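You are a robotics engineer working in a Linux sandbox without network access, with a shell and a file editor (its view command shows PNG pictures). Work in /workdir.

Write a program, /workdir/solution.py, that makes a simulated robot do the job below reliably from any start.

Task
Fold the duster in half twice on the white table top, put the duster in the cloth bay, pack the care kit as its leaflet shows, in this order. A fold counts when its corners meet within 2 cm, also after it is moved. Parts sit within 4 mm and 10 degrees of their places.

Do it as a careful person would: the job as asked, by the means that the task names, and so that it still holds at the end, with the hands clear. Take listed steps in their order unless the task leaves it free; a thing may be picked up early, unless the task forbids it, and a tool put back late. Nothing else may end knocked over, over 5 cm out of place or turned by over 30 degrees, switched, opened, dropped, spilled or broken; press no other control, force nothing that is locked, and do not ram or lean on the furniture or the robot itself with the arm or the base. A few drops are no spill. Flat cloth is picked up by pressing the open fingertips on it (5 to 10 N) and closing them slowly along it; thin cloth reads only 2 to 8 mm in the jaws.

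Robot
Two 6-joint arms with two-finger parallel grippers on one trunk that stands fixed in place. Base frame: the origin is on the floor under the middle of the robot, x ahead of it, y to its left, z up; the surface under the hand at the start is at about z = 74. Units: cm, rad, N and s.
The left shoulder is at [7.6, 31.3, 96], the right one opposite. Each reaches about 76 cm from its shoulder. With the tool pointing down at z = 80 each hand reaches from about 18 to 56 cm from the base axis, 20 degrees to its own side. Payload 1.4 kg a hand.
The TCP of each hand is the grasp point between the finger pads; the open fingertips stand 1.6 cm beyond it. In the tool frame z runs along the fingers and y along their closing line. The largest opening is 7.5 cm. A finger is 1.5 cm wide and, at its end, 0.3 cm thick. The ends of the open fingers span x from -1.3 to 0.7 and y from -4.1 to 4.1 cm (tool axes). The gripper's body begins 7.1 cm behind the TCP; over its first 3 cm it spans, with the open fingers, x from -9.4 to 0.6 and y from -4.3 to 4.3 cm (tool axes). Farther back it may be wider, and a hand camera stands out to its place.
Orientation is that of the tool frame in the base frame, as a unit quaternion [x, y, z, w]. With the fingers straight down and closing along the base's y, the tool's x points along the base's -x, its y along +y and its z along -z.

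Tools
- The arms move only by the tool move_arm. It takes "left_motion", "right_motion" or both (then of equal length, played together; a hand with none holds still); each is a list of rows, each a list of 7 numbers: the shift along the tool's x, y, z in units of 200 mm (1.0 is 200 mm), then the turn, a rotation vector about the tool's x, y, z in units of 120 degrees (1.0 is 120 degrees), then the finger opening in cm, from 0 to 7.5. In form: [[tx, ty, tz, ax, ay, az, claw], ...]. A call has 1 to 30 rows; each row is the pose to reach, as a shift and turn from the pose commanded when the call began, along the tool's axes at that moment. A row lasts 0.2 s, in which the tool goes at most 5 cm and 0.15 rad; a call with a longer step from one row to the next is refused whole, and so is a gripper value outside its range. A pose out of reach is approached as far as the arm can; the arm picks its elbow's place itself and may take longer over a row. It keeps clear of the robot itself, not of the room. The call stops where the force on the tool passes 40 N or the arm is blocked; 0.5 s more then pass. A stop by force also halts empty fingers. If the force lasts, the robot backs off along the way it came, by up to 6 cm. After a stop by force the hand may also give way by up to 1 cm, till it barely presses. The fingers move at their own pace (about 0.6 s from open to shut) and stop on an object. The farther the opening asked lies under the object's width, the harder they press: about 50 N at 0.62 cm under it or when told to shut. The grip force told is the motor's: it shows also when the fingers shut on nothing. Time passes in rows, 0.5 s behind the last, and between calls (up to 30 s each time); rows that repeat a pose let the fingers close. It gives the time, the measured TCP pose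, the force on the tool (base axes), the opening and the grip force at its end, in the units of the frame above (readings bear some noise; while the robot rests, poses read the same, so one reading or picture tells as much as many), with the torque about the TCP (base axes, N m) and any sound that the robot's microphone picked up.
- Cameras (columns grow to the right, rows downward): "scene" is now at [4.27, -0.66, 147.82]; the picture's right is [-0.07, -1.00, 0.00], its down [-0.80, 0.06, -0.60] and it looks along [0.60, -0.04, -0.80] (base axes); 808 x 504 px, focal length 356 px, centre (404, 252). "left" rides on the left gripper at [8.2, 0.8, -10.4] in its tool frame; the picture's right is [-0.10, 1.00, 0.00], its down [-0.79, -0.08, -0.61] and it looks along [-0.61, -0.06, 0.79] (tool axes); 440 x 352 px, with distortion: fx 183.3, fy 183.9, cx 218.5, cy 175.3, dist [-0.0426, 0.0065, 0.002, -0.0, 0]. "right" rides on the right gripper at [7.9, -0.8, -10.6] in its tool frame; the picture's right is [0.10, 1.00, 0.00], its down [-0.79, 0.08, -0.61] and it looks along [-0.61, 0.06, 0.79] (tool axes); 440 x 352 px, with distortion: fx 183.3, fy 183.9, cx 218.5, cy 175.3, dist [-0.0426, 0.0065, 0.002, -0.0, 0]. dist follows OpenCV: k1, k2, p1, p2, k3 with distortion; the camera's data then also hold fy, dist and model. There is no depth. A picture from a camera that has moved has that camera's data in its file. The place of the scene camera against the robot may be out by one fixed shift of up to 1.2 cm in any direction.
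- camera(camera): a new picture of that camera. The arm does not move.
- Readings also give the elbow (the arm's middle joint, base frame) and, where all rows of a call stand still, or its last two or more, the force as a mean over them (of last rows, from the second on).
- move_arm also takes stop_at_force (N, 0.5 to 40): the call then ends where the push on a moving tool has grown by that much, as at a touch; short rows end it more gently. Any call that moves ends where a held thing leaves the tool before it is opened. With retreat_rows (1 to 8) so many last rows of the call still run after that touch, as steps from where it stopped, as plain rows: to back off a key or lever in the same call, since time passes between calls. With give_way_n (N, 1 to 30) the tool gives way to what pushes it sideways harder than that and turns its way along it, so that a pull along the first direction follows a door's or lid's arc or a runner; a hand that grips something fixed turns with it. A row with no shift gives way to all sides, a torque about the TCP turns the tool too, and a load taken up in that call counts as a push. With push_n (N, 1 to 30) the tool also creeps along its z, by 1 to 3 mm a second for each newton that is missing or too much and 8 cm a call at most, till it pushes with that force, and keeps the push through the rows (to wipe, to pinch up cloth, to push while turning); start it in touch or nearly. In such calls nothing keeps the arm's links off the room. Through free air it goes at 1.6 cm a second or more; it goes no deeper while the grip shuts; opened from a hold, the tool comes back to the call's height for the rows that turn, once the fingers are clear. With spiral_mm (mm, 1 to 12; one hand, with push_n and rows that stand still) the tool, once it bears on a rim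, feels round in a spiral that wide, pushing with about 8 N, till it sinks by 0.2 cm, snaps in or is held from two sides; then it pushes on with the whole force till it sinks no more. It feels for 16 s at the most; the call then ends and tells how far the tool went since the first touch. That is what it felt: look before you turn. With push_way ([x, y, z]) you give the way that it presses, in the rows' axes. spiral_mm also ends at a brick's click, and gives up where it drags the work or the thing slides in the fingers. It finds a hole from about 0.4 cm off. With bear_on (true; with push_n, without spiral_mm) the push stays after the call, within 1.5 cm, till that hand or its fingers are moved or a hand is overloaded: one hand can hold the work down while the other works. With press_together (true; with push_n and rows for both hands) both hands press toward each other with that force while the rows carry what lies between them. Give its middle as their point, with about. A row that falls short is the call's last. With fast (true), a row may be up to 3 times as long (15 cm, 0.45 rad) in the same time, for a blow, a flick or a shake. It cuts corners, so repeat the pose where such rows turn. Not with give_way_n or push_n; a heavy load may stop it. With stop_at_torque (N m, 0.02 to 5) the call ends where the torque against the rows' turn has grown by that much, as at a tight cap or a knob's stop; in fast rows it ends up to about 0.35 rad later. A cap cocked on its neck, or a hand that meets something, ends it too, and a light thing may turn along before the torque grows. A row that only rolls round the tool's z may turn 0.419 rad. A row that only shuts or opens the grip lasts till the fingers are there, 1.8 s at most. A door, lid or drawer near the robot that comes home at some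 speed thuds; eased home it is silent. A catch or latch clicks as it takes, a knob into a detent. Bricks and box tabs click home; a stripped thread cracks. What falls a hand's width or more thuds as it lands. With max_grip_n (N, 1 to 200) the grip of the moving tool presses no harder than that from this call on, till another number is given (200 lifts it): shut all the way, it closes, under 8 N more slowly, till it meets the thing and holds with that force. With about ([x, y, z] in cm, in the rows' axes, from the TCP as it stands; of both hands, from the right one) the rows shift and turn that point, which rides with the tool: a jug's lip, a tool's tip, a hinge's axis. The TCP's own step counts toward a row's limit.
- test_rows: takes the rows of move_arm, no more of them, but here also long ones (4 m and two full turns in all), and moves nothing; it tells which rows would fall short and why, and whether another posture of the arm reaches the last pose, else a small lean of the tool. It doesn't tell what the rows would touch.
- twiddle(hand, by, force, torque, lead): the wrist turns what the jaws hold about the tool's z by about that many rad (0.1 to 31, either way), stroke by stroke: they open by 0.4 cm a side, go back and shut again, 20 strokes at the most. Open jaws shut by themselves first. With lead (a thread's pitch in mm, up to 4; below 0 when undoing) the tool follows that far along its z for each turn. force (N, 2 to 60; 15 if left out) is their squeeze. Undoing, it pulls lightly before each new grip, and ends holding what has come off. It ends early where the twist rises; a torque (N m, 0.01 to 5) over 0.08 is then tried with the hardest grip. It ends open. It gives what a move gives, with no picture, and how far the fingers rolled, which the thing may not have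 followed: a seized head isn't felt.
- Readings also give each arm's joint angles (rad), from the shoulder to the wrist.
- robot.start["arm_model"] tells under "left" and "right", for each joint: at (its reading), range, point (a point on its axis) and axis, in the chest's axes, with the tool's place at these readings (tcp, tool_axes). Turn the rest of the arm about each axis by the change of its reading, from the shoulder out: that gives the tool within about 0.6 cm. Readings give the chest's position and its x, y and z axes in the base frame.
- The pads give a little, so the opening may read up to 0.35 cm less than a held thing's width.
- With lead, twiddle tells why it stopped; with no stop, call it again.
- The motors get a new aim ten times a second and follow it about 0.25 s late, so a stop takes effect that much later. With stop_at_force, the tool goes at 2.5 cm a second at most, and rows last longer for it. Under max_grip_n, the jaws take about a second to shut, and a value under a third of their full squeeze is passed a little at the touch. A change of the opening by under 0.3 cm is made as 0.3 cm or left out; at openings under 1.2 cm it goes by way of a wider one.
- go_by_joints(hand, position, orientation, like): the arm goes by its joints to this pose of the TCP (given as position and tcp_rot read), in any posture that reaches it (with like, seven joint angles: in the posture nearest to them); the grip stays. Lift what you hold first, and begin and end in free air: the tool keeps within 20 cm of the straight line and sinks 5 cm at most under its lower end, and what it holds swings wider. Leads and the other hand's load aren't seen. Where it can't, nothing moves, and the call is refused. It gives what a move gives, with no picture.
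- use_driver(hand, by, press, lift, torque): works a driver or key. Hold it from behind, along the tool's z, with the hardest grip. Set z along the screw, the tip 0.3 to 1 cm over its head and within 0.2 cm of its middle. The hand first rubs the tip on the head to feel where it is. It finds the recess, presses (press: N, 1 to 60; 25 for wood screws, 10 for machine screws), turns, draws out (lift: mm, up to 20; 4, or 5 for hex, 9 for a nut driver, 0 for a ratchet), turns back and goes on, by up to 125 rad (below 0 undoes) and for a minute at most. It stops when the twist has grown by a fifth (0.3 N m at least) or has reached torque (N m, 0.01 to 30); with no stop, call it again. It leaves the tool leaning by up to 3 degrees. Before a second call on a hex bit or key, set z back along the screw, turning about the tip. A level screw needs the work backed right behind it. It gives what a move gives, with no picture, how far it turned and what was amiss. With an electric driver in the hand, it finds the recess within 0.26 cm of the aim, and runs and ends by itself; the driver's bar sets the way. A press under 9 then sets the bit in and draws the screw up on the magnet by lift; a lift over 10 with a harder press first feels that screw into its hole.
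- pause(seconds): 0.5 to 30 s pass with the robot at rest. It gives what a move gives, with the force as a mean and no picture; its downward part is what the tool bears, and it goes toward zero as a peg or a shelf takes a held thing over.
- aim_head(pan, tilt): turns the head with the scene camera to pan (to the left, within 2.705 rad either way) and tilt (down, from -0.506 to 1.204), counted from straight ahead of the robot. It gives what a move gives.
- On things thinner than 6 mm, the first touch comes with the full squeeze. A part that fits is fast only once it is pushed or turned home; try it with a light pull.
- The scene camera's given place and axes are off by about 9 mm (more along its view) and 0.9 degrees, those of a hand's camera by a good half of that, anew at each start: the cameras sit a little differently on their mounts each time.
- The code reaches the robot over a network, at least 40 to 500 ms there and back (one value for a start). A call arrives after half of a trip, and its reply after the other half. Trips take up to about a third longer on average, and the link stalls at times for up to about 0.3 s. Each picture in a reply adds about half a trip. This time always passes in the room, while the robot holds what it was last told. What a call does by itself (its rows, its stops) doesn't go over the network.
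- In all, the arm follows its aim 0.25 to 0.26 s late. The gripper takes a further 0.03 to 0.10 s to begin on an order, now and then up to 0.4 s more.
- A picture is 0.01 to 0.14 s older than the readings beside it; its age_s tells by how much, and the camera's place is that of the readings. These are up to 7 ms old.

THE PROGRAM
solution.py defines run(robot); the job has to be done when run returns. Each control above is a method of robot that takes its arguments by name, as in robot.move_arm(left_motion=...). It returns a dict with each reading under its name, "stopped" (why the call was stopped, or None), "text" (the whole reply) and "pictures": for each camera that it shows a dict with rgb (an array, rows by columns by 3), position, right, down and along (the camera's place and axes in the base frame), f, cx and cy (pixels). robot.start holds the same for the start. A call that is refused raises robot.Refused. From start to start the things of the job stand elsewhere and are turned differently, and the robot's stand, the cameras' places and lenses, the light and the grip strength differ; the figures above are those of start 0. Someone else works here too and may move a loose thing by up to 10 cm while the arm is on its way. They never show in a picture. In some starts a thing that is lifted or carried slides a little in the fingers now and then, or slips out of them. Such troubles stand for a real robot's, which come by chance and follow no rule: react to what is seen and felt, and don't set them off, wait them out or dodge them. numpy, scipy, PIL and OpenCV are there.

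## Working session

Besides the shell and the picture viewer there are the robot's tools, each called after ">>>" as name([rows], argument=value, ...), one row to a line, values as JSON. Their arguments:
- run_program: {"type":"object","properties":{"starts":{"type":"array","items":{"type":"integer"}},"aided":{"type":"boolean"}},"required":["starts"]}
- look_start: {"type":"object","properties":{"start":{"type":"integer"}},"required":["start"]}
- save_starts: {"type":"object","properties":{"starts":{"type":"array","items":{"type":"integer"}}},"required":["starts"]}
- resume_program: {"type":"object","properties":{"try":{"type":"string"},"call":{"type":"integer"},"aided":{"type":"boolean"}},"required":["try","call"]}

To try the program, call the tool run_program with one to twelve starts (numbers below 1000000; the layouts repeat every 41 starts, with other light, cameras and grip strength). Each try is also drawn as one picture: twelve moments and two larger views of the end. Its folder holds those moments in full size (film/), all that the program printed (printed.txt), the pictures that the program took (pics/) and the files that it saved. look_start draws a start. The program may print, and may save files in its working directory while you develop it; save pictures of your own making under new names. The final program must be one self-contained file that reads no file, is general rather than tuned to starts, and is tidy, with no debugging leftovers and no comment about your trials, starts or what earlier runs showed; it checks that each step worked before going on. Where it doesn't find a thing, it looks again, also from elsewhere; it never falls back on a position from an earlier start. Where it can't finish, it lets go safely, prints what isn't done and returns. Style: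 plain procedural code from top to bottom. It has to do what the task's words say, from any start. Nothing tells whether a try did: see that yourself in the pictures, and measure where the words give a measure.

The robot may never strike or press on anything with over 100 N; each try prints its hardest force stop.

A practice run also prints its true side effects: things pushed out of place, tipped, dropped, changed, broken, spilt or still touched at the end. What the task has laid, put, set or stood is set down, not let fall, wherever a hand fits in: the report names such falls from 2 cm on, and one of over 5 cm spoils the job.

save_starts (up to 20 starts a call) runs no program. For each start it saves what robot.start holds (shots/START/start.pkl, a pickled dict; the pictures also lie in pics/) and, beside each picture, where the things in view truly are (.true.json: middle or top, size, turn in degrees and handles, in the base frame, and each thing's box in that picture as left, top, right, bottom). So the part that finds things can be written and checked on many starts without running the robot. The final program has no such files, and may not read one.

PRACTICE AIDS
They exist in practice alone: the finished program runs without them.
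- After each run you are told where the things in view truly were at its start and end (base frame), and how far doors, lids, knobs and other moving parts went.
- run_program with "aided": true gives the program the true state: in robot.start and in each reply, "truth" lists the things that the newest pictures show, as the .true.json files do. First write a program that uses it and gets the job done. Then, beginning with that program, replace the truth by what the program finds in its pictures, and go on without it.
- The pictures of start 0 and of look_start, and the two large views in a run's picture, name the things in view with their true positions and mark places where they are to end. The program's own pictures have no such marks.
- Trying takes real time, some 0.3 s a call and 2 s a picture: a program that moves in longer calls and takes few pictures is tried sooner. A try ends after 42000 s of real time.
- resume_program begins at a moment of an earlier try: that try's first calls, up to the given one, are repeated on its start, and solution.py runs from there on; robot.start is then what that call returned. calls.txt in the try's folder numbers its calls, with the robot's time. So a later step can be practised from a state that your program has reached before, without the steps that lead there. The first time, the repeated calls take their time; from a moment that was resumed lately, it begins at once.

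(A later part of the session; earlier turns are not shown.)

```bash
cd /workdir/dev && sed -n 420,980p e_cloth.py | cut -c1-220 | head -330
```

```text
    withdraw(empty)
    if len(holders) == 1 and high:
        travel({holders[0]: trailing_way(holders[0])})
    if holders:
        travel({hand: [raised(S["aim"][hand], min(0.0, TABLE_Z + level_at(tip_of(hand)[:2]) + 2 - tip_of(hand)[2]))]
                for hand in holders})
        let_go(*holders)
    withdraw()


# ---------------------------------------------------------------- spreading the duster

def hanging_stations(x):
    """Stations that lift the duster from where the hands hold it till it hangs free at x."""
    here = (tip_of("left") + tip_of("right"))[0] / 2 - S["zone"][0]
    return [(0.85 * here + 0.15 * x, 13), (0.4 * here + 0.6 * x, 25), (x, HANGS + 4)]


def lay_out(span, length=None):
    """Lifts the duster by both hands and lays it down going away from the robot, so that its lower end trails.
    If it is not known how long it hangs, the hands first draw it taut."""
    first, last = (max(21.0 - S["zone"][0], -7), (1.5, 1.6)) if length else (-4.0, (3, 2.2))
    carry_cloth(abreast(hanging_stations(first), span))
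    while span - norm(between_hands()) < 1.2 and span < 40 and not length:
        span += 2.5
        carry_cloth(abreast([(first, HANGS + 4)], span))
    if not length:
        span = norm(between_hands())
        length = HANGS - 6 * (span > 31)
    print("taut at", round(norm(between_hands()), 1), gap("left"), gap("right"))  # DEV
    # The lower end first only grazes the table, so that it trails and does not tuck under.
    graze = [(first, length + 0.8)] * 4 + [(5, length - 0.9), (9, length - 3)]
    carry_cloth(abreast(graze + [(length + last[0], last[1])], span), 2.0)
    S["trailing"] = S["zone"]


def edge_hold(hand, corner, way, pitch, top_only):
    """The plan for taking an edge at its corner, or beside a dog-ear. With both fingertips on the cloth it takes only
    the top layer."""
    inset = corner["ear"] + 1 if corner.get("ear", 0) > 2.4 else INSET
    return corner_hold(hand, corner, way, pitch, *((inset + 0.6, 5.7, -0.5) if top_only else (inset, DEEP)))


def by_edge(outline, corners):
    """Hangs the duster by the corners of an edge that faces the robot. If it lay open, it is then folded in half;
    else it is laid out again."""
    top_only, pitch = openness(outline) < 0.6, pitch_for(norm(corners["left"]["tip"] - corners["right"]["tip"]) - 2 * INSET)
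    holds = {hand: edge_hold(hand, corner, SIDE[hand], pitch, top_only) for hand, corner in corners.items()}
    if not fit_together(holds):
        return False
    top("edge", pts=[hold["spot"] for hold in holds.values()], outline=outline); print("EDGE", top_only)  # DEV
    if openness(outline) > 0.72: mark("edge%d" % _N[0])  # DEV
    seen = [hold["corner"] for hold in take_up(holds).values()]
    length, span = norm(seen[0]["tip"] - seen[1]["tip"]), norm(between_hands())
    whole = openness(outline) > 0.72 and length > CLOTH - 0.6 and span > 25 and not any(corner.get("blunt", True) for corner in seen)
    print("   edge %.2f span %.2f" % (length, span), whole, gap("left"), gap("right"))  # DEV
    if not (whole and max(map(gap, SIDE)) < TWO_LAYERS and first_fold(span + TAUT)):
        lay_out(span, HANGS - top_only)
        smooth_far_hem()
    return True


def smooth_far_hem():
    """Lets go of the hem by which the duster was laid out, and pats its corners flat."""
    held = (tip_of("left") + tip_of("right"))[:2] / 2
    slip_off(heading(0), min(5.0, S["table"][0] + 9 - held[0]))
    far = {hand: corner_in(look(hand), corner, 2.0) for hand, corner in end_corners(held + [HELD, 0], heading(0), CLOTH).items()}
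    print("SMOOTH", tr())  # DEV
    if any(far.values()):
        pat({hand: corner for hand, corner in far.items() if corner})


def turn_out(near, far, holds, mirrored):
    """The near hand takes a corner, the other one the edge beside it. They hang the duster and lay it out sideways,
    so that the corner's other edge comes to face the robot."""
    take_up(holds)
    side, span = SIDE[near], np.clip(norm(between_hands()), 17.0, 19.5)
    across, out = heading(-0.44 * side), heading(1.13 * side)
    inner = np.array([max(32.5, S["zone"][0] + 3), max(-10.0, S["table"][1] - 7) if near == "left" else 10.0])
    start, way = (inner - out * 2, out) if mirrored else (inner + out * (HANGS + 3), -out)

    def ways(stations):
        return {near: [holding(near, spot, height, tool(angle_of(across), 0.3)) for spot, height in stations],
                far: [holding(far, spot + span * across, max(height, 3.5), tool(bearing(far, spot + span * across)))
                      for spot, height in stations]}

    carry_cloth({hand: [raised(S["aim"][hand], 8.0)] for hand in SIDE})
    carry_cloth(ways([(start + 8 * way + [2, 0], HANGS + 6), (start, HANGS + 6)]))
    stations = ((0, HANGS + 1.5), (2, HANGS - 1), (HANGS + 1, 3.5), (HANGS + 4, 0.8))
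    carry_cloth(ways([(start + way * gone, height) for gone, height in stations]))
    let_go(*SIDE, wide=5.0)
    S["trailing"] = start


def by_corner(outline, corner, way):
    """Takes a square corner and the straight edge that leaves it this way round."""
    leg = leg_of(outline, corner, way, 0, 26)
    near, far = sorted(SIDE, key=lambda hand: SIDE[hand] * (leg[81] - corner["tip"])[1])
    at_corner = edge_hold(near, corner, way, 0.3, openness(outline) < 0.6)
    for k in (81, 89, 73, 95) if at_corner else ():
        spot = leg[k] + 3.0 * way * left_of(unit(leg[k + 8] - leg[k - 8]))
        holds = {near: at_corner, far: hold_at(far, spot, bearing(far, spot) + np.array([0, 0.5, -0.5, 1, -1]), 0.0)}
        if fit_together(holds):
            top("turn", pts=[hold["spot"] for hold in holds.values()], outline=outline); print("TURN", near, way)  # DEV
            turn_out(near, far, holds, way != SIDE[near])
            return True
    return False


def end_hold(hand, end, other):
    """The plan for pinching a point that sticks out, facing the other hand's point."""
    along = other - end["tip"]
    inward = unit(end["inward"] + 0.3 * unit(along))
    return hold_at(hand, end["tip"] + OFF_TIP * inward, [angle_of(inward + weight * unit(along)) for weight in (0.5, 2, 9)],
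                   pitch_for(norm(along) - 4))


def by_ends(outline, left, right):
    """Takes two points that stick out and lays the duster out between them."""
    holds = {"left": end_hold("left", left, right["tip"]), "right": end_hold("right", right, left["tip"])}
    if not fit_together(holds):
        return False
    top("ends", pts=[hold["spot"] for hold in holds.values()], outline=outline); print("ENDS")  # DEV
    take_up(holds)
    lay_out(max(norm(between_hands()) - 1, 15.0))
    let_go(*SIDE)
    return True


def by_point(outline, edge, inward):
    """One hand takes the top layer near the border and draws the duster across the zone. The other one takes the
    corner that trails, and both lay it out."""
    for hand in sorted(SIDE, key=lambda hand: norm(edge - BASE[hand][:2]) + 15 * SIDE[hand] * inward[1]):
        hold = hold_at(hand, edge + 4.2 * inward, angle_of(inward) + np.array([0, 0.5, -0.5, math.pi, 1, -1]), 0.1, 4.6)
        if hold:
            break
    else:
        return False
    top("trail", pts=[hold["spot"]], outline=outline); print("TRAIL")  # DEV
    take_up({hand: hold})
    carry_cloth({hand: trailing_way(hand)}, 3.5)
    other, held = other_hand(hand), tip_of(hand)[:2]
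    tail = max(corners_of(see_cloth("tail")), key=lambda end: norm(end["tip"] - held), default=None)
    hold = tail and norm(tail["tip"] - held) > 18 and end_hold(other, tail, held)
    if hold and gap(hand) < 0.45:
        take_up({other: hold})
        lay_out(max(norm(between_hands()) - 1, 15.0))
        let_go(*SIDE)
    else:
        let_go(hand)
        S["trailing"] = tail["tip"] if tail else S["zone"]
    return True


def ways_to_spread(outline):
    """What the duster might be taken by: (merit, the step, its arguments)."""
    corners, middle, is_open, found = corners_of(outline), outline.mean(0), openness(outline) > 0.33, []
    for first in corners:
        from_tail, flaw = norm(first["tip"] - S["trailing"]), min(first["flaw"], 1.5)
        found.append((8 + 25 * (not is_open) + 0.5 * norm(first["tip"] - middle) - 0.2 * from_tail - 2 * flaw, by_point,
                      (first["tip"], unit(first["inward"] + unit(middle - first["tip"])))))
        for way in (1, -1):
            rough = line_of(leg_of(outline, first, way, 1, 21))[2]
            if flaw < 1 and rough < 0.55 and is_open:
                found.append((39 - 8 * flaw - 0.3 * from_tail - 10 * rough, by_corner, (first, way)))
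        for second in corners:
            between, along = first["tip"] - second["tip"], (second["index"] - first["index"]) % len(outline) * SPACING
            length, flaws = norm(between), (flaw, min(second["flaw"], 1.5))
            if unit(between)[1] > 0.5 and length > 17:
                merit = min(length, 28) - 4 * sum(flaws) - 0.3 * (first["tip"] + second["tip"] - 2 * middle)[0]
                found.append((merit - 10 * (along > length + 8 and openness(outline) > 0.6), by_ends, (first, second)))
                if max(flaws) < 1.1 and 24.5 < length < CLOTH + 1.4 and 21 < along < length + 1.5 and openness(outline) > 0.45:
                    merit = 65 if length > CLOTH - 1.2 else 40
                    found.append((merit - sum(flaws), by_edge, ({"left": first, "right": second},)))
    for k in range(0, len(outline), 16):
        found.append((0.0, by_point, (outline[k - 4], left_of(unit(outline[k] - outline[k - 8])))))
    return found


def spread_more(outline, chance):
    """Makes the most promising step towards a duster that hangs by one hem; chance varies the choice."""
    def rank(way):
        return chance * S["dice"].normal() - way[0] + 15 * (way[1] is not by_corner and way[1].__name__ == S["last step"])

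    for _, step, arguments in sorted(ways_to_spread(outline), key=rank):
        if step(outline, *arguments):
            S["last step"] = step.__name__
            return
    raise Failed("the duster lies out of reach")


# ---------------------------------------------------------------- folding

# How far short of the far end, and how high, the hands pass as they lay half of the duster down and turn back over it.
FOLDING = [(1, HANGS - 0.9), (5, 23), (10.5, 20), (15, 17.3), (18.3, 14.5), (16, 11), (13, 9.2), (9.5, 6.3, 0.3 * TRAIL)]


def end_corners(end, outward, width):
    """By hand, the corners of an end of this width as they should be."""
    along = left_of(outward) * np.sign(outward[0])
    return {hand: {"tip": end + side * width / 2 * along, "inward": unit(-outward - side * along), "legs": 7.0}
            for hand, side in SIDE.items()}


def open_along(way, steps, hands=tuple(SIDE)):
    """Lets go of what was laid down going this way. The fingers on that side keep their place while the others open;
    each step gives the opening, and how far the hands have gone on and up."""
    start, frames = {hand: S["aim"][hand] for hand in hands}, []
    for opening, ahead, up in steps:
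        frames.append({})
        for hand, (p, R) in start.items():
            tip = placed(TIP, (p, R)) + R[:, 1] * np.sign(R[:2, 1] @ -way) * opening / 2 + at(way * ahead, up)
            frames[-1][hand] = (*holding(hand, tip[:2], tip[2] - S["felt table"][hand], R), opening)
    play(frames)


def slip_off(way, reach=5.0):
    """The fingers open a little as they go on, so that the hem unrolls between them and slides out."""
    steps = [(0.7, 0.6, 0)] + [(1.5, ahead, 0) for ahead in np.arange(1.4, reach, 0.67)]
    open_along(way, steps + [(1.5, reach + 0.3, 1.0), (1.5, reach + 0.3, 3.5)])


def lay_on(far, span):
    """Lays the hem that the hands hold on the far corners. Gives these as last seen."""
    ahead = -left_of(unit(far["left"]["tip"] - far["right"]["tip"]))
    for stations in ([(HELD + 3.0, 3.1, TRAIL)] * 2, [(HELD + 0.8, 1.6, TRAIL)] + [(HELD, 1.1, TRAIL)] * 2):
        ends = {hand: corner["tip"] + (S["aim"][hand][0] - S["pose"][hand][0])[:2] * [0, 1] for hand, corner in far.items()}
        carry_cloth(facing((ends["left"] + ends["right"]) / 2, ahead, span, stations), 1.2)
        if len(stations) == 2:
            far = {hand: corner_in(look(hand), dict(corner, legs=4.75), 1.5, CLOTH_Z + 0.2) or corner for hand, corner in far.items()}
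    for hand in SIDE: keep(look(hand), "down"); print("DOWN", hand, "tip-far", (tip_of(hand)[:2] - far[hand]["tip"]) @ np.array([ahead, left_of(ahead)]).T, tr() and [(np.array(c) + at(gauge(), 0) - tip_of(hand)).round(1)
    slip_off(ahead)
    return far, ahead


def pat(corners):
    """A pinch leaves a corner curled. The shut fingertips brush these corners outwards and hold them flat."""
    def poses(inside, height):
        return {hand: holding(hand, corner["tip"] + inside * corner["inward"], levels[hand] + height, tool(-0.5 * SIDE[hand]))
                for hand, corner in corners.items()}

    def run_through(stations, step):
        play(rows_through([{hand: (*pose, 0.0) for hand, pose in poses(*station).items()} for station in stations], step))

    levels = {hand: level_at(corner["tip"]) for hand, corner in corners.items()}
    S["grip"].update({hand: 0.0 for hand in corners})
    travel({hand: [pose] for hand, pose in poses(5.5, 4.0).items()})
    run_through([(5.5, 1.2)] + [(5.5, -0.4)] * 3, 1.0)
    levels = {hand: tip_of(hand)[2] - S["felt table"][hand] for hand in corners}
    print("   pat levels", levels, [S["last"][hand + "_ft_force"] for hand in corners])  # DEV
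    run_through([(5.5, 0.9), (5.5, 0.7), (0.8, 0.6)], 0.7)
    patted("swept", corners)  # DEV
    run_through([(0.8, 1.5), (2.5, 4.0)], 1.5)
    corners = {hand: corner_in(look(hand), corner, 3.0, CLOTH_Z + level_at(corner["tip"])) or corner for hand, corner in corners.items()}
    run_through([(1.3, 2.5)] + [(0.8, -0.6)] * 15, 1.0)
    patted("held", corners)  # DEV
    run_through([(0.8, 1.0), (1.5, 4.0)], 1.5)
    patted("free", corners)  # DEV


def first_fold(span):
    """With a hem in the hands: hangs the duster, lays its lower half down towards the robot and the hem on its far
    end. Tells whether that end came to lie flat; if not, the hands still hold the duster."""
    end = np.array([max(43.0, S["zone"][0] + 14.5), max(0.5, S["zone"][1])])
    carry_cloth(abreast(hanging_stations(end[0] + 8 - S["zone"][0]), span))
    carry_cloth(facing(end, heading(0), span, [(-8, HANGS + 2)] + [(-8, HANGS + 0.8)] * 4 + FOLDING), 1.5)
    far = {hand: corner_in(look(hand), corner, 4.0) for hand, corner in end_corners(end, heading(0), CLOTH).items()}
    between = all(far.values()) and far["left"]["tip"] - far["right"]["tip"]
    print("FAR", between, norm(between), tr())  # DEV
    if abs(norm(between) - CLOTH - 0.3) > 1.3 or min(corner["fit"] for corner in far.values()) < 0.72:
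        return False
    far, ahead = lay_on(far, span)
    S["folds"] = 1
    for hand in SIDE: keep(look(hand), "laid" + hand)  # DEV
    print("LAID", strip_err(ahead))  # DEV
    pat(far)
    S["askew"] = not layers_meet(far, 1.8, 1.9)
    return True


def unfold(outline):
    """Takes the top layer of a first fold that has gone wrong and lays the duster out again."""
    middle, angle, length, width = rectangle_of(outline)
    ahead = heading(angle + math.pi / 2)
    holds = {hand: corner_hold(hand, corner, -SIDE[hand], pitch_for(length - 5), 2.5, 6.6, -2.0)
             for hand, corner in end_corners(middle + ahead * width / 2, ahead, length).items()}
    print("UNFOLD")  # DEV
    if fit_together(holds):
        take_up(holds)
        lay_out(norm(between_hands()), HANGS - 2.2)
        smooth_far_hem()


def turn_strip(outline):
    """Presses both hands on the duster that is folded once and turns it on the table till it points ahead."""
    middle, first, _, _ = rectangle_of(outline)
    goal, frames = np.array([max(49.0, S["zone"][0] + 17), S["zone"][1] + 1]), []
    for share in [0] * 5 + list(np.linspace(0, 1, 20)) + [1] * 2:
        angle, centre = first * (1 - share), middle + share * (goal - middle)
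        frames.append({hand: holding(hand, centre - side * 9 * heading(angle), 0.5, rot([-0.3 * side * math.cos(angle), 0, 0])
                                     @ tool(angle + 0.455 - 0.925 * side)) for hand, side in SIDE.items()})
    S["grip"].update({hand: 0.0 for hand in SIDE})
    approach({hand: raised(pose, 4.0) for hand, pose in frames[0].items()})
    if play(rows_through([{hand: (*raised(pose, up), 0.0) for hand, pose in frames[0].items()} for up in (1.5, 0.3, 0.3)], 2.0)):
        press([{hand: (p - at(give_of(hand, (p, R)), 0) * min(k / 4, 1), R, 0.0) for hand, (p, R) in frame.items()}
               for k, frame in enumerate(frames)], 4)
    travel({hand: [(S["aim"][hand][0] + [0, side, 3.0], S["aim"][hand][1])] for hand, side in SIDE.items()}, 2.0)


def at_hem(ahead, trail, pitch):
    return rot(at(left_of(ahead) * trail, 0)) @ tool(angle_of(ahead) - math.pi / 2, pitch)


def at_crease(ahead, trail, yaw):
    return rot(at(left_of(ahead) * trail, 0)) @ rot(at(0.45 * ahead, 0)) @ tool(angle_of(ahead) + yaw)


def take_both_layers(corners, ahead):
    """Takes the near end of the strip. A scoop would leave the lower of the two loose corners lying. So the right hand
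    lifts the crease, and the left one slides a finger under both hems beside the corners that still lie."""
    def crease_up(share):
        spot = crease + share ** 2 * (3.0 * ahead + 3.8 * along)
        return holding("right", spot, 8.4 * share, at_crease(ahead, 0.4 * share ** 2, 0.0), ahead)

    def under_hem(depth, height, opening=6.0):
        R = at_hem(ahead, -0.6, 0.6)
        lower_tip = at(corner["tip"] + depth * ahead - 3.7 * along, TABLE_Z + height) + behind
        return lower_tip + R[:, 1] * np.sign(R[:2, 1] @ ahead) * opening / 2 - R @ TIP, R, float(opening)

    along, corner, behind = left_of(ahead), dict(corners["left"], legs=4.75), np.zeros(3)
```

```bash
cd /workdir/dev && sed -n 750,980p e_cloth.py | cut -c1-260; cat l2.py; grep -n "def stow" -A32 e_cloth_v17.py
```

```text
    hold = corner_hold("right", corners["right"], 1, 0.12, 2.7, 2.6)
    if hold is None:
        raise LostHold
    take_up({"right": hold}, layers=2)
    crease, S["grip"]["left"] = tip_of("right")[:2], 6.0
    carry_cloth({"right": [crease_up(0.35)]}, 1.0)
    approach({"left": under_hem(-1.5, 4.0)[:2]})
    corner = corner_in(look("left"), corner, 2.0, CLOTH_Z + 0.1) or dict(corner, tip=corner["tip"] - 0.6 * along)
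    play(rows_through([{"left": under_hem(-1.5, height), "right": (*crease_up(share), 0.0)}
                       for share, height in ((0.6, 3.0), (0.8, 2.0), (1, 2.0), (1, 2.0))], 1.0))
    behind = np.clip(S["aim"]["left"][0] - S["pose"]["left"][0], -1.5, 1.5)
    print("behind", behind); show("ready", ahead)  # DEV
    play(rows_through([{"left": under_hem(depth, 1.1)} for depth in (-0.7, 1.6, 1.6)], 0.8))
    show("in", ahead)  # DEV
    for height in (1.1, 1.6):
        if play([{"left": under_hem(1.6, height, opening)} for opening in (*np.arange(gap("left"), 0.6, -0.4), 0, 0, 0)]):
            break
    show("shut", ahead)  # DEV
    if not all(map(has_cloth, SIDE)):
        play(rows_through([{"left": under_hem(-3, 4.0, 3.0)}], 0.5))
        travel({"right": [crease_up(share) for share in (0.8, 0.6, 0.4, 0.15)]}, 1.0)
        raise LostHold


def with_strip(corner, span, stations):
    """The ways of the hands that hold the strip's end, through stations: how far short of this far left corner, how
    high, and how much the fingers trail. The twist of the crease in the right hand takes up some cloth."""
    ahead = heading(angle_of(corner["inward"]) + 0.75 * math.pi)
    left = corner["tip"] - 4.2 * left_of(ahead)
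    right = left - span * left_of(ahead)
    return {"left": [holding("left", left - short * ahead, height, at_hem(ahead, trail, 0.3), ahead)
                     for short, height, trail in stations],
            "right": [holding("right", right - short * ahead, 0.85 * height, at_crease(ahead, max(trail, 0.4), -1.1), ahead)
                      for short, height, trail in stations]}


def second_fold(outline):
    """Folds the strip into a square: takes its near end, draws the strip into reach, and lays that end on the far one."""
    middle, angle, length, width = rectangle_of(outline)
    ahead = heading(angle)
    corners = end_corners(middle - ahead * length / 2, -ahead, width)
    set_layers(ahead); S["P0"] = corners["left"]["tip"]; print("START", layers(ahead))  # DEV
    take_both_layers(corners, ahead)
    S["askew"], span = True, norm(tip_of("left") - tip_of("right")) + TAUT
    drawn = max(42.0, S["zone"][0] + 14) - corners["left"]["tip"][0]
    far = {"tip": corners["left"]["tip"] + drawn * ahead, "inward": heading(angle - 0.75 * math.pi), "legs": 4.75}
    carry_cloth(with_strip(far, span, [(drawn - 4, 6.5, -0.2), (13, 12.5, 0), (18.5, 15.8, 0)]), 1.5)
    for reach, stations in ((7.0, [(16, 11.8, 0), (12, 10.2, 0.1), (8.5, 7.6, 0.35)]), (2.5, [(4.7, 4.2, TRAIL)] * 2),
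                            (1.5, [(2.8, 2.4, TRAIL)] + [(2.6, 1.4, TRAIL)] * 2)):
        show("lay", ahead)  # DEV
        seen = corner_in(look("left"), far, reach, CLOTH_Z + 0.3)
        far = seen or far
        behind = (S["aim"]["left"][0] - S["pose"]["left"][0])[:2] * [0, 1]
        carry_cloth(with_strip(dict(far, tip=far["tip"] + behind), span, stations), 1.3)
    show("down", ahead)  # DEV
    ahead = heading(angle_of(far["inward"]) + 0.75 * math.pi)
    open_along(ahead, [(0.8, 0.4, 0), (1.6, 1, 0), (2.4, 1.6, 0), (3.2, 2.2, 0.2), (4, 3, 0.6), (4, 3.5, 1.6), (4, 3.8, 3), (4, 3.8, 4)])
    S.update({"folds": 2, "askew": False, "open corner": angle_of(-far["inward"])})
    keep(look("left"), "Lreleased"); print("RELEASED", layers(ahead))  # DEV


# ---------------------------------------------------------------- putting the duster in the bay

def diagonal_of(outline):
    """The middle of the folded duster, and the way from there to its open corner."""
    middle, angle, length, width = rectangle_of(outline)
    S["open corner"] += wrap(angle + math.pi / 4 - S["open corner"], math.pi / 2)
    out = heading(S["open corner"])
    return middle, out * (width + length) / math.sqrt(8)


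def beside_bay(distance=CADDY_HALF[1] + 14):
    return placed(np.array([BAY_X, distance, 0]), S["caddy"])[:2]


def turn_to_bay():
    """How far the folded duster has to turn for its second crease to face the bay."""
    return wrap(angle_of(S["caddy"][1][:, 1]) + math.pi / 4 - S["open corner"])


def is_beside_bay(outline):
    middle, _ = diagonal_of(outline)
    return norm(middle - beside_bay()) < 2.5 and abs(turn_to_bay()) < 0.25


def slide_to_bay(outline):
    """Presses the open fingertips on the folded duster and slides it beside the bay, its second crease foremost."""
    middle, diagonal = diagonal_of(outline)
    turn = turn_to_bay()
    poses = [holding("right", middle + share * (beside_bay() - middle), 0.7,
                     tool(bearing("right", (middle + beside_bay()) / 2) + turn * (share - 0.5)))
             for share in list(np.linspace(0, 1, 27)) + [1] * 3]
    S["grip"]["right"] = 7.0
    approach({"right": raised(poses[0], 4.0)})
    if play(rows_through([{"right": (*raised(poses[0], up), 7.0)} for up in (1.5, 0.5, 0.5)], 2.0)):
        bear_evenly({"right": poses[0]}, 4)
        p0, R0 = S["aim"]["right"]
        press([{"right": (p + p0 - poses[0][0], R0 @ poses[0][1].T @ R, 7.0)} for p, R in poses], 4)
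        S["open corner"] += turn
    st("right", "slid")  # DEV
    straight("right", *raised(S["aim"]["right"], 5.0), step=1.5)


def stow(outline):
    """Scoops up the middle of the second crease, which wraps all layers, and tows the duster over the rim into the bay."""
    middle, diagonal = diagonal_of(outline)
    hold = corner_hold("right", {"tip": middle + left_of(diagonal), "inward": -unit(left_of(diagonal))}, 1, 0.1, CLOTH / 4, 3.0)
    if hold is None:
        raise LostHold
    take_up({"right": hold}, 7, 4)
    watch("right", "got"); print("GOT", layers(heading(S["open corner"] - math.pi / 4)))  # DEV
    here, ahead = tip_of("right")[:2], S["caddy"][1][:, 0]
    stations = [(here - 2 * left_of(ahead), 2.2, 0.5)]
    stations += [(beside_bay(y), height, 1) for y, height in ((13, 5.0), (9, 5.3), (3, 5.0), (-1.5, 3.6), (-5.5, 1.9))]
    carry_cloth({"right": [holding("right", spot, height, rot(ahead * TRAIL * share) @ tool(angle_of(ahead), 0.1))
                           for spot, height, share in stations]}, 1.0)
    watch("right", "tow"); print("TOW", layers(heading(math.pi / 2)))  # DEV
    open_along(-left_of(ahead), [(0.8, 0.4, 0), (1.6, 1, 0), (2.4, 1.6, 0), (3.2, 2.2, 0.2), (4, 3, 0.8), (4, 3, 2), (4, 3, 4), (4, 3, 6)], ["right"])
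    S["folds"] = 3


def corner_views(corners):
    """Close pictures of these corners, from outside and from so low down that the edges of the layers show."""
    poses = {}
    for hand, corner in corners.items():
        spot = corner["tip"] + 6.5 * corner["inward"]
        yaw = bearing(hand, spot) + np.clip(wrap(angle_of(corner["inward"]) - bearing(hand, spot)), -1.7, 1.7)
        poses[hand] = holding(hand, spot, 2.4 + 8 * level_at(spot), tool(yaw, 0.62 - 0.5 * level_at(spot)))
        S["grip"][hand] = OPEN
    if all(norm(pose[0] - S["aim"][hand][0]) < 12 for hand, pose in poses.items()):
        travel({hand: [raised(pose, 1.5), pose, pose] for hand, pose in poses.items()})
    else:
        approach(poses)
    return {hand: look(hand) for hand in corners}


def edge_marks(light):
    """Where this even picture of a corner shows sharp lines; those along its rows or columns may be faint."""
    detail, marks = cv2.GaussianBlur(light, (0, 0), 1.5) - cv2.GaussianBlur(light, (0, 0), 3.2), 0
    for across, down, least in ((0.1, 0.1, 0.014), (12, 0.1, 0.011), (0.1, 12, 0.011)):
        drawn_out = cv2.GaussianBlur(detail, (0, 0), sigmaX=across, sigmaY=down)
        contrast = cv2.GaussianBlur(np.hypot(drawn_out, 3 * np.hypot(*np.gradient(drawn_out))), (0, 0), 1.5)
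        crest = contrast > 0.7 * cv2.dilate(contrast, np.ones((15, 15))) * (across != down)
        marks |= np.uint8(crest & (contrast > max(least, 2.6 * np.median(contrast[100:, 100:]))))
    _, labels, sizes, _ = cv2.connectedComponentsWithStats(marks)
    return marks * (sizes[:, 2:4].max(1) > 24)[labels]


def top_corner(view, corner, z):
    """The corner of the top layer: the nearest point to the outline's corner that can be reached from well inside
    without crossing an edge."""
    legs = np.array([heading(angle_of(corner["inward"]) + side * math.pi / 4) for side in (1, -1)])
    spots = corner["tip"] + np.dstack(np.meshgrid(*[np.arange(-2, 8, 0.05)] * 2)) @ legs
    light = np.log(np.float32(view["rgb"]) + 10) @ np.float32([0.4, 0.4, 0.2])
    marks = edge_marks(sample(light, project(view, np.dstack([spots, np.full(spots.shape[:2], z)]))))
    smooth = cv2.erode(1 - marks, np.ones((31, 31)), borderValue=0)
    smooth[:45] = smooth[:, :45] = 0
    labels = cv2.connectedComponents(smooth)[1]
    inner = labels[140:, 140:]
    if not inner.any():
        return spots[-1, -1]
    top = cv2.dilate(np.uint8(labels == np.bincount(inner[inner > 0]).argmax()), np.ones((43, 43)))
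    return spots[top > 0][np.linalg.norm(spots[top > 0] - corner["tip"], axis=1).argmin()]


def layers_meet(corners, short, over=math.inf):
    """Whether at these corners the top layer ends less than short from the outline's corner, and less than over
    from where the corner is given."""
    views, meet = corner_views(corners), True
    for hand, corner in corners.items():
        z = CLOTH_Z + 0.2 + level_at(corner["tip"] + 5 * corner["inward"])
        seen = corner_in(views[hand], dict(corner, legs=6.0), 3.0, z)
        tip = seen and top_corner(views[hand], seen, z)
        meet &= bool(seen and norm(tip - seen["tip"]) < short and norm(tip - corner["tip"]) < over)
        checked(hand, views[hand], corners, seen, tip)  # DEV
    meet = oracle(meet)  # DEV
    return meet


def open_corner(outline):
    middle, diagonal = diagonal_of(outline)
    return {"tip": middle + diagonal, "inward": -unit(diagonal)}


def is_strip(outline):
    _, _, length, width = rectangle_of(outline)
    print("is_strip", width, length, area_of(outline) / (width * length))  # DEV
    return 13.9 < width < 15.7 and 28 < length < 31.5 and area_of(outline) > 0.9 * width * length


def is_square(outline):
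    _, _, length, width = rectangle_of(outline)
    print("is_square", width, length, area_of(outline) / (width * length))  # DEV
    return 13.5 < width and length < 16.3 and area_of(outline) > 0.84 * width * length


def is_in_bay(outline):
    return np.abs(in_caddy_frame(outline) - [BAY_X, 0]).max() < BAY_HALF + 0.6


# ---------------------------------------------------------------- the cloth's place

def choose_zone():
    """The middle of the near end of the patch of table on which the duster is spread."""
    x, y = S["table"]
    S["zone"] = np.array([max(25.0, x - 33), max(y + 1.5, -1.5)])
    S["felt table"] = {hand: TABLE_Z for hand in SIDE}


def in_zone(spots, extra=0.0):
    x, y = (spots - S["zone"]).T
    return (x < 40 + extra) & (y < 26 + extra)


def note_duster(outline):
    (x, y), sizes, angle = cv2.minAreaRect(np.float32(outline))
    S["duster"] = ((np.array([x, y, TABLE_Z]), rot([0, 0, math.radians(angle)])), np.append(sizes, 4.4) / 2, False)


def clear_zone():
    """Stands the parts that are in the duster's way farther to the left."""
    for _ in range(16):
        check_parts()
        extra = {name: 5.0 if name == "bottle" else PARTS[name]["size"][0] / 2 - 1 for name in S["parts"]}
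        names = [name for name, pose in S["parts"].items() if in_zone(pose[0][:2], extra[name])]
        names.sort(key=lambda name: (name != "bottle", norm(S["parts"][name][0][:2] - BASE["left"][:2])))
        if not any(shift_part("left", name, S["zone"] + [8, 40], lambda spots: ~in_zone(spots, extra[name] + 1.5))
                   for name in names):
            print("zone left with", names)  # DEV
            break
        park("left")

def lost():
    import traceback, sys
    print('LOST', gap('left'), gap('right'), [f.name for f in traceback.extract_tb(sys.exc_info()[2])][1:])

def each_round(outline):
    pickle.dump((outline, tr(), gauge()), open('o%03d.pkl' % _N[0], 'wb'))
    _, angle, _, _ = rectangle_of(outline)
    if S['last']['time'] > S.setdefault('limit', S['last']['time'] + LIMIT) + 300 * (S['folds'] > 0 and not S['askew']): raise Failed('time')
    if S['folds'] == 1 and abs(angle) <= 0.2: print('TURNED', strip_err(heading(angle + math.pi / 2))); mark('turned%d' % _N[0])
    if S['folds'] == 2: mark('packet%d' % _N[0]); print('PACKET')
    if S['folds'] == 3: mark('bay%d' % _N[0]); q = in_caddy_frame(outline) - [BAY_X, 0]; print('INBAY', is_in_bay(outline), q.min(0), q.max(0))

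def checked(hand, view, corners, seen, tip):
    S['far'] = corners
    if S['folds'] == 1: S.pop('layers', None)
    sample_view(view, 'chk%d%s' % (S['folds'], hand), heading(S.get('open corner', 0) - math.pi / 4))
    print('MEASURE', S['folds'], hand, seen and '%.1f %.1f' % (norm(tip - seen['tip']), norm(tip - corners[hand]['tip'])))

def oracle(meet):
    if S['folds'] == 1: print('FOLDED', strip_err(heading(0)), meet)
    print('VERDICT', S['folds'], meet, dists())
    return meet

LIMIT = 850
820:def stow(outline):
821-    """Scoops up the corner where both creases meet, which holds all layers alike, and tows the duster into the bay."""
822-    middle, diagonal = diagonal_of(outline)
823-    inward, depth = unit(diagonal), 5.0
824-    hold = hold_at("right", middle - diagonal + inward * (depth - OUTSIDE) / 2,
825-                   angle_of(inward) - math.pi / 2 + np.array([0, 0.2, -0.2, 0.4]), 0.1, depth + OUTSIDE,
826-                   {"tip": middle - diagonal, "inward": inward})
827-    if hold is None:
828-        raise LostHold
829-    pose = take_up({"right": hold}, 8, 4)["right"]["pose"]
830-    watch("right", "got"); print("GOT", layers(heading(S["open corner"] - math.pi / 4)))  # DEV
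831-    here, bay = tip_of("right")[:2], placed(np.array([BAY_X, 0, 0]), S["caddy"])[:2]
832-    way = heading(angle_of(S["caddy"][1][:, 0]) - 0.87)
833-    swing = wrap(angle_of(way) - angle_of(-diagonal))
834-    approach = np.maximum(bay - 25 * way, [28, -math.inf])
835-    stations = [(here - 2 * unit(diagonal), 3, 0), (0.6 * here + 0.4 * approach, 3, 0.6), (approach, 3.5, 1)]
836-    stations += [(bay + way * gone, height, 1) for gone, height in ((-19, 6), (-14, 7), (-9, 6.5), (-1.5, 5.2))]
837-    carry_cloth({"right": [holding("right", spot, height, rot([0, 0, swing * share]) @ pose[1])
838-                           for spot, height, share in stations]}, 1.5)
839-    watch("right", "wall"); print("WALL", layers(heading(angle_of(-way) - math.pi / 4)))  # DEV
840-    carry_cloth({"right": [holding("right", bay + way * gone, height, rot([0, 0, swing]) @ pose[1])
841-                           for gone, height in ((2, 3.2), (5.5, 1.6))]}, 1.2)
842-    R = S["aim"]["right"][1]
843-    play([{"right": (*holding("right", bay + way * (5.5 + opening / 2), 1.6, R), opening)} for opening in (0.6, 1.2, 1.8, 2.4, 3.0, 3.0)])
844-    travel({"right": [(S["aim"]["right"][0] - R[:, 2] * 5, R), raised(S["aim"]["right"], 8.0)]}, 2.0)
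845-    S["folds"], S["open corner"] = 3, angle_of(-way)
846-
847-
848-def corner_views(corners):
849-    """Close pictures of these corners, from outside and from so low down that the edges of the layers show."""
850-    poses = {}
851-    for hand, corner in corners.items():
852-        spot = corner["tip"] + 6.5 * corner["inward"]
```

```bash
cd /workdir/dev && grep -n "def stow" -A32 e_cloth_v9.py | cut -c1-200; grep -n "def pinch(" -A36 e_cloth_v9.py | cut -c1-200; cat ed.py; cat mk.sh
```

```text
746:def stow(outline):
747-    """Scoops up the corner where both creases meet, which holds all layers alike, and tows the duster into the bay."""
748-    middle, diagonal = diagonal_of(outline)
749-    inward, depth = unit(diagonal), 5.0
750-    hold = hold_at("right", middle - diagonal + inward * (depth - OUTSIDE) / 2,
751-                   angle_of(inward) - math.pi / 2 + np.array([0, 0.2, -0.2, 0.4]), 0.1,
752-                   {"tip": middle - diagonal, "inward": inward}, inward)
753-    if hold is None:
754-        raise LostHold
755-    pose = take_up({"right": hold}, depth + OUTSIDE, 8, 4)["right"]["pose"]
756-    watch("right", "got"); print("GOT", layers(heading(S["open corner"] - math.pi / 4)))  # DEV
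757-    here, bay = tip_of("right")[:2], placed(np.array([BAY_X, 0, 0]), S["caddy"])[:2]
758-    way = heading(angle_of(S["caddy"][1][:, 0]) - 0.87)
759-    swing = wrap(angle_of(way) - angle_of(-diagonal))
760-    approach = np.maximum(bay - 25 * way, [28, -math.inf])
761-    stations = [(here - 2 * unit(diagonal), 3, 0), (0.6 * here + 0.4 * approach, 3, 0.6), (approach, 3.5, 1)]
762-    stations += [(bay + way * gone, height, 1) for gone, height in ((-19, 6), (-14, 7), (-9, 6.5), (-1.5, 5.2))]
763-    carry_cloth({"right": [holding("right", spot, height, rot([0, 0, swing * share]) @ pose[1])
764-                           for spot, height, share in stations]}, 1.5)
765-    watch("right", "wall"); print("WALL", layers(heading(angle_of(-way) - math.pi / 4)))  # DEV
766-    carry_cloth({"right": [holding("right", bay + way * gone, height, rot([0, 0, swing]) @ pose[1])
767-                           for gone, height in ((2, 3.2), (5.5, 1.6))]}, 1.2)
768-    R = S["aim"]["right"][1]
769-    play([{"right": (*holding("right", bay + way * (5.5 + opening / 2), 1.6, R), opening)} for opening in (0.6, 1.2, 1.8, 2.4, 3.0, 3.0)])
770-    travel({"right": [(S["aim"]["right"][0] - R[:, 2] * 5, R), raised(S["aim"]["right"], 8.0)]}, 2.0)
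771-    S["folds"], S["open corner"] = 3, angle_of(-way)
772-
773-
774-def corner_view(hand, outline):
775-    """A close picture of the folded duster's open corner, from outside and above."""
776-    middle, diagonal = diagonal_of(outline)
777-    spot = middle + diagonal - 2.5 * unit(diagonal)
778-    S["grip"][hand] = OPEN
302:def pinch(holds, opening, force):
303-    """Pinches up the cloth as planned and lifts it a little."""
304-    poses = {hand: hold["pose"] for hand, hold in holds.items()}
305-    if not play(rows_through([{hand: (*raised(pose, up), opening) for hand, pose in poses.items()} for up in (3.0, 1.2, 0.8)], 3.0)):
306-        raise LostHold
307-    behind = {hand: np.clip(S["aim"][hand][0] - S["pose"][hand][0], -0.8, 0.8) for hand in poses}
308-    play([{hand: (p + behind[hand] * [1, 1, 0.5] + UP * 0.5, R, opening) for hand, (p, R) in poses.items()}] * 2)
309-    bear_evenly(poses, opening, force)
310-    down = {hand: tip_of(hand) - placed(TIP, pose) for hand, pose in poses.items()}  # DEV
311-    for _ in range(3):
312-        opening = min(opening, max(map(gap, poses)))
313-        openings = [opening] + list(np.arange(opening - 0.4, 0.5, -0.4)) + [0] * 2
314-        rows = [closing(hand, holds[hand]["inward"], openings) for hand in poses]
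315-        if press([dict(zip(poses, frame)) for frame in zip(*rows)], force):
316-            break
317-    S["grip"].update({hand: 0 for hand in poses})
318-    got = {hand: tip_of(hand) - placed(TIP, pose) for hand, pose in poses.items()}  # DEV
319-    play(rows_through([{hand: (*raised(S["aim"][hand], 4.0), 0) for hand in poses}] * 2, 2.0))
320-    resync(*poses)
321-    for hand in poses: print("   pinch", hand, placed(TIP, poses[hand])[:2], "down", down[hand], "got", got[hand], "gap", gap(hand), near_corner(tip_of(hand)[:2]))  # DEV
322-
323-
324-def aimed(hand, hold, layers):
325-    """The same plan after a look with the hand's camera; None if the duster is no longer there, or its corner is
326-    not found where several layers are to be taken."""
327-    view, corner, spot = look(hand), hold["corner"], hold["spot"]
328-    z = CLOTH_Z + 0.1 * (layers - 1) + level_at(spot)
329-    seen = corner and corner_in(view, corner, 2.5, z)
330-    if seen is None:
331-        pixels = project(view, np.column_stack([grid(spot - 3.5, spot + 3.5, 0.5), np.full(225, z)]))
332-        covered = sample(np.float32(cloth_mask(view, True)), pixels, 0).sum()
333-        return hold if covered >= 0.15 * sample(view["free"], pixels, 0).sum() and layers == 1 else None
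334-    turn = wrap(angle_of(seen["inward"]) - angle_of(corner["inward"]))
335-    R = rot([0, 0, turn])[:2, :2]
336-    return hold_at(hand, seen["tip"] + R @ (spot - corner["tip"]), hold["yaws"] + turn, hold["pitch"], seen, R @ hold["inward"])
337-
338-
def sub(f,a,b,n=1):
    s=open('/workdir/dev/'+f).read(); assert s.count(a)>=1,(f,a); open('/workdir/dev/'+f,'w').write(s.replace(a,b) if n==0 else s.replace(a,b,n))
def func(f,name,new):
    """replaces the top-level function name by new text"""
    import re
    s=open('/workdir/dev/'+f).read(); i=s.index('def '+name+'(')
    m=re.search(r'\n\n\n(?=\S)',s[i:]); j=i+m.start() if m else len(s)
    open('/workdir/dev/'+f,'w').write(s[:i]+new.strip('\n')+s[j:] if new.strip() else s[:i]+s[j+3:])
#!/bin/bash
cd /workdir/dev; cat a_core.py b_cal.py c_see.py d_parts.py e_cloth.py f_run.py dbg2.py dbg3.py dbg4.py "$@" > ../solution.py; python3 -m pyflakes ../solution.py 2>/dev/null | grep -v redefinition | head; python3 -c "import ast;ast.parse(open('../solution.py').read())"
```

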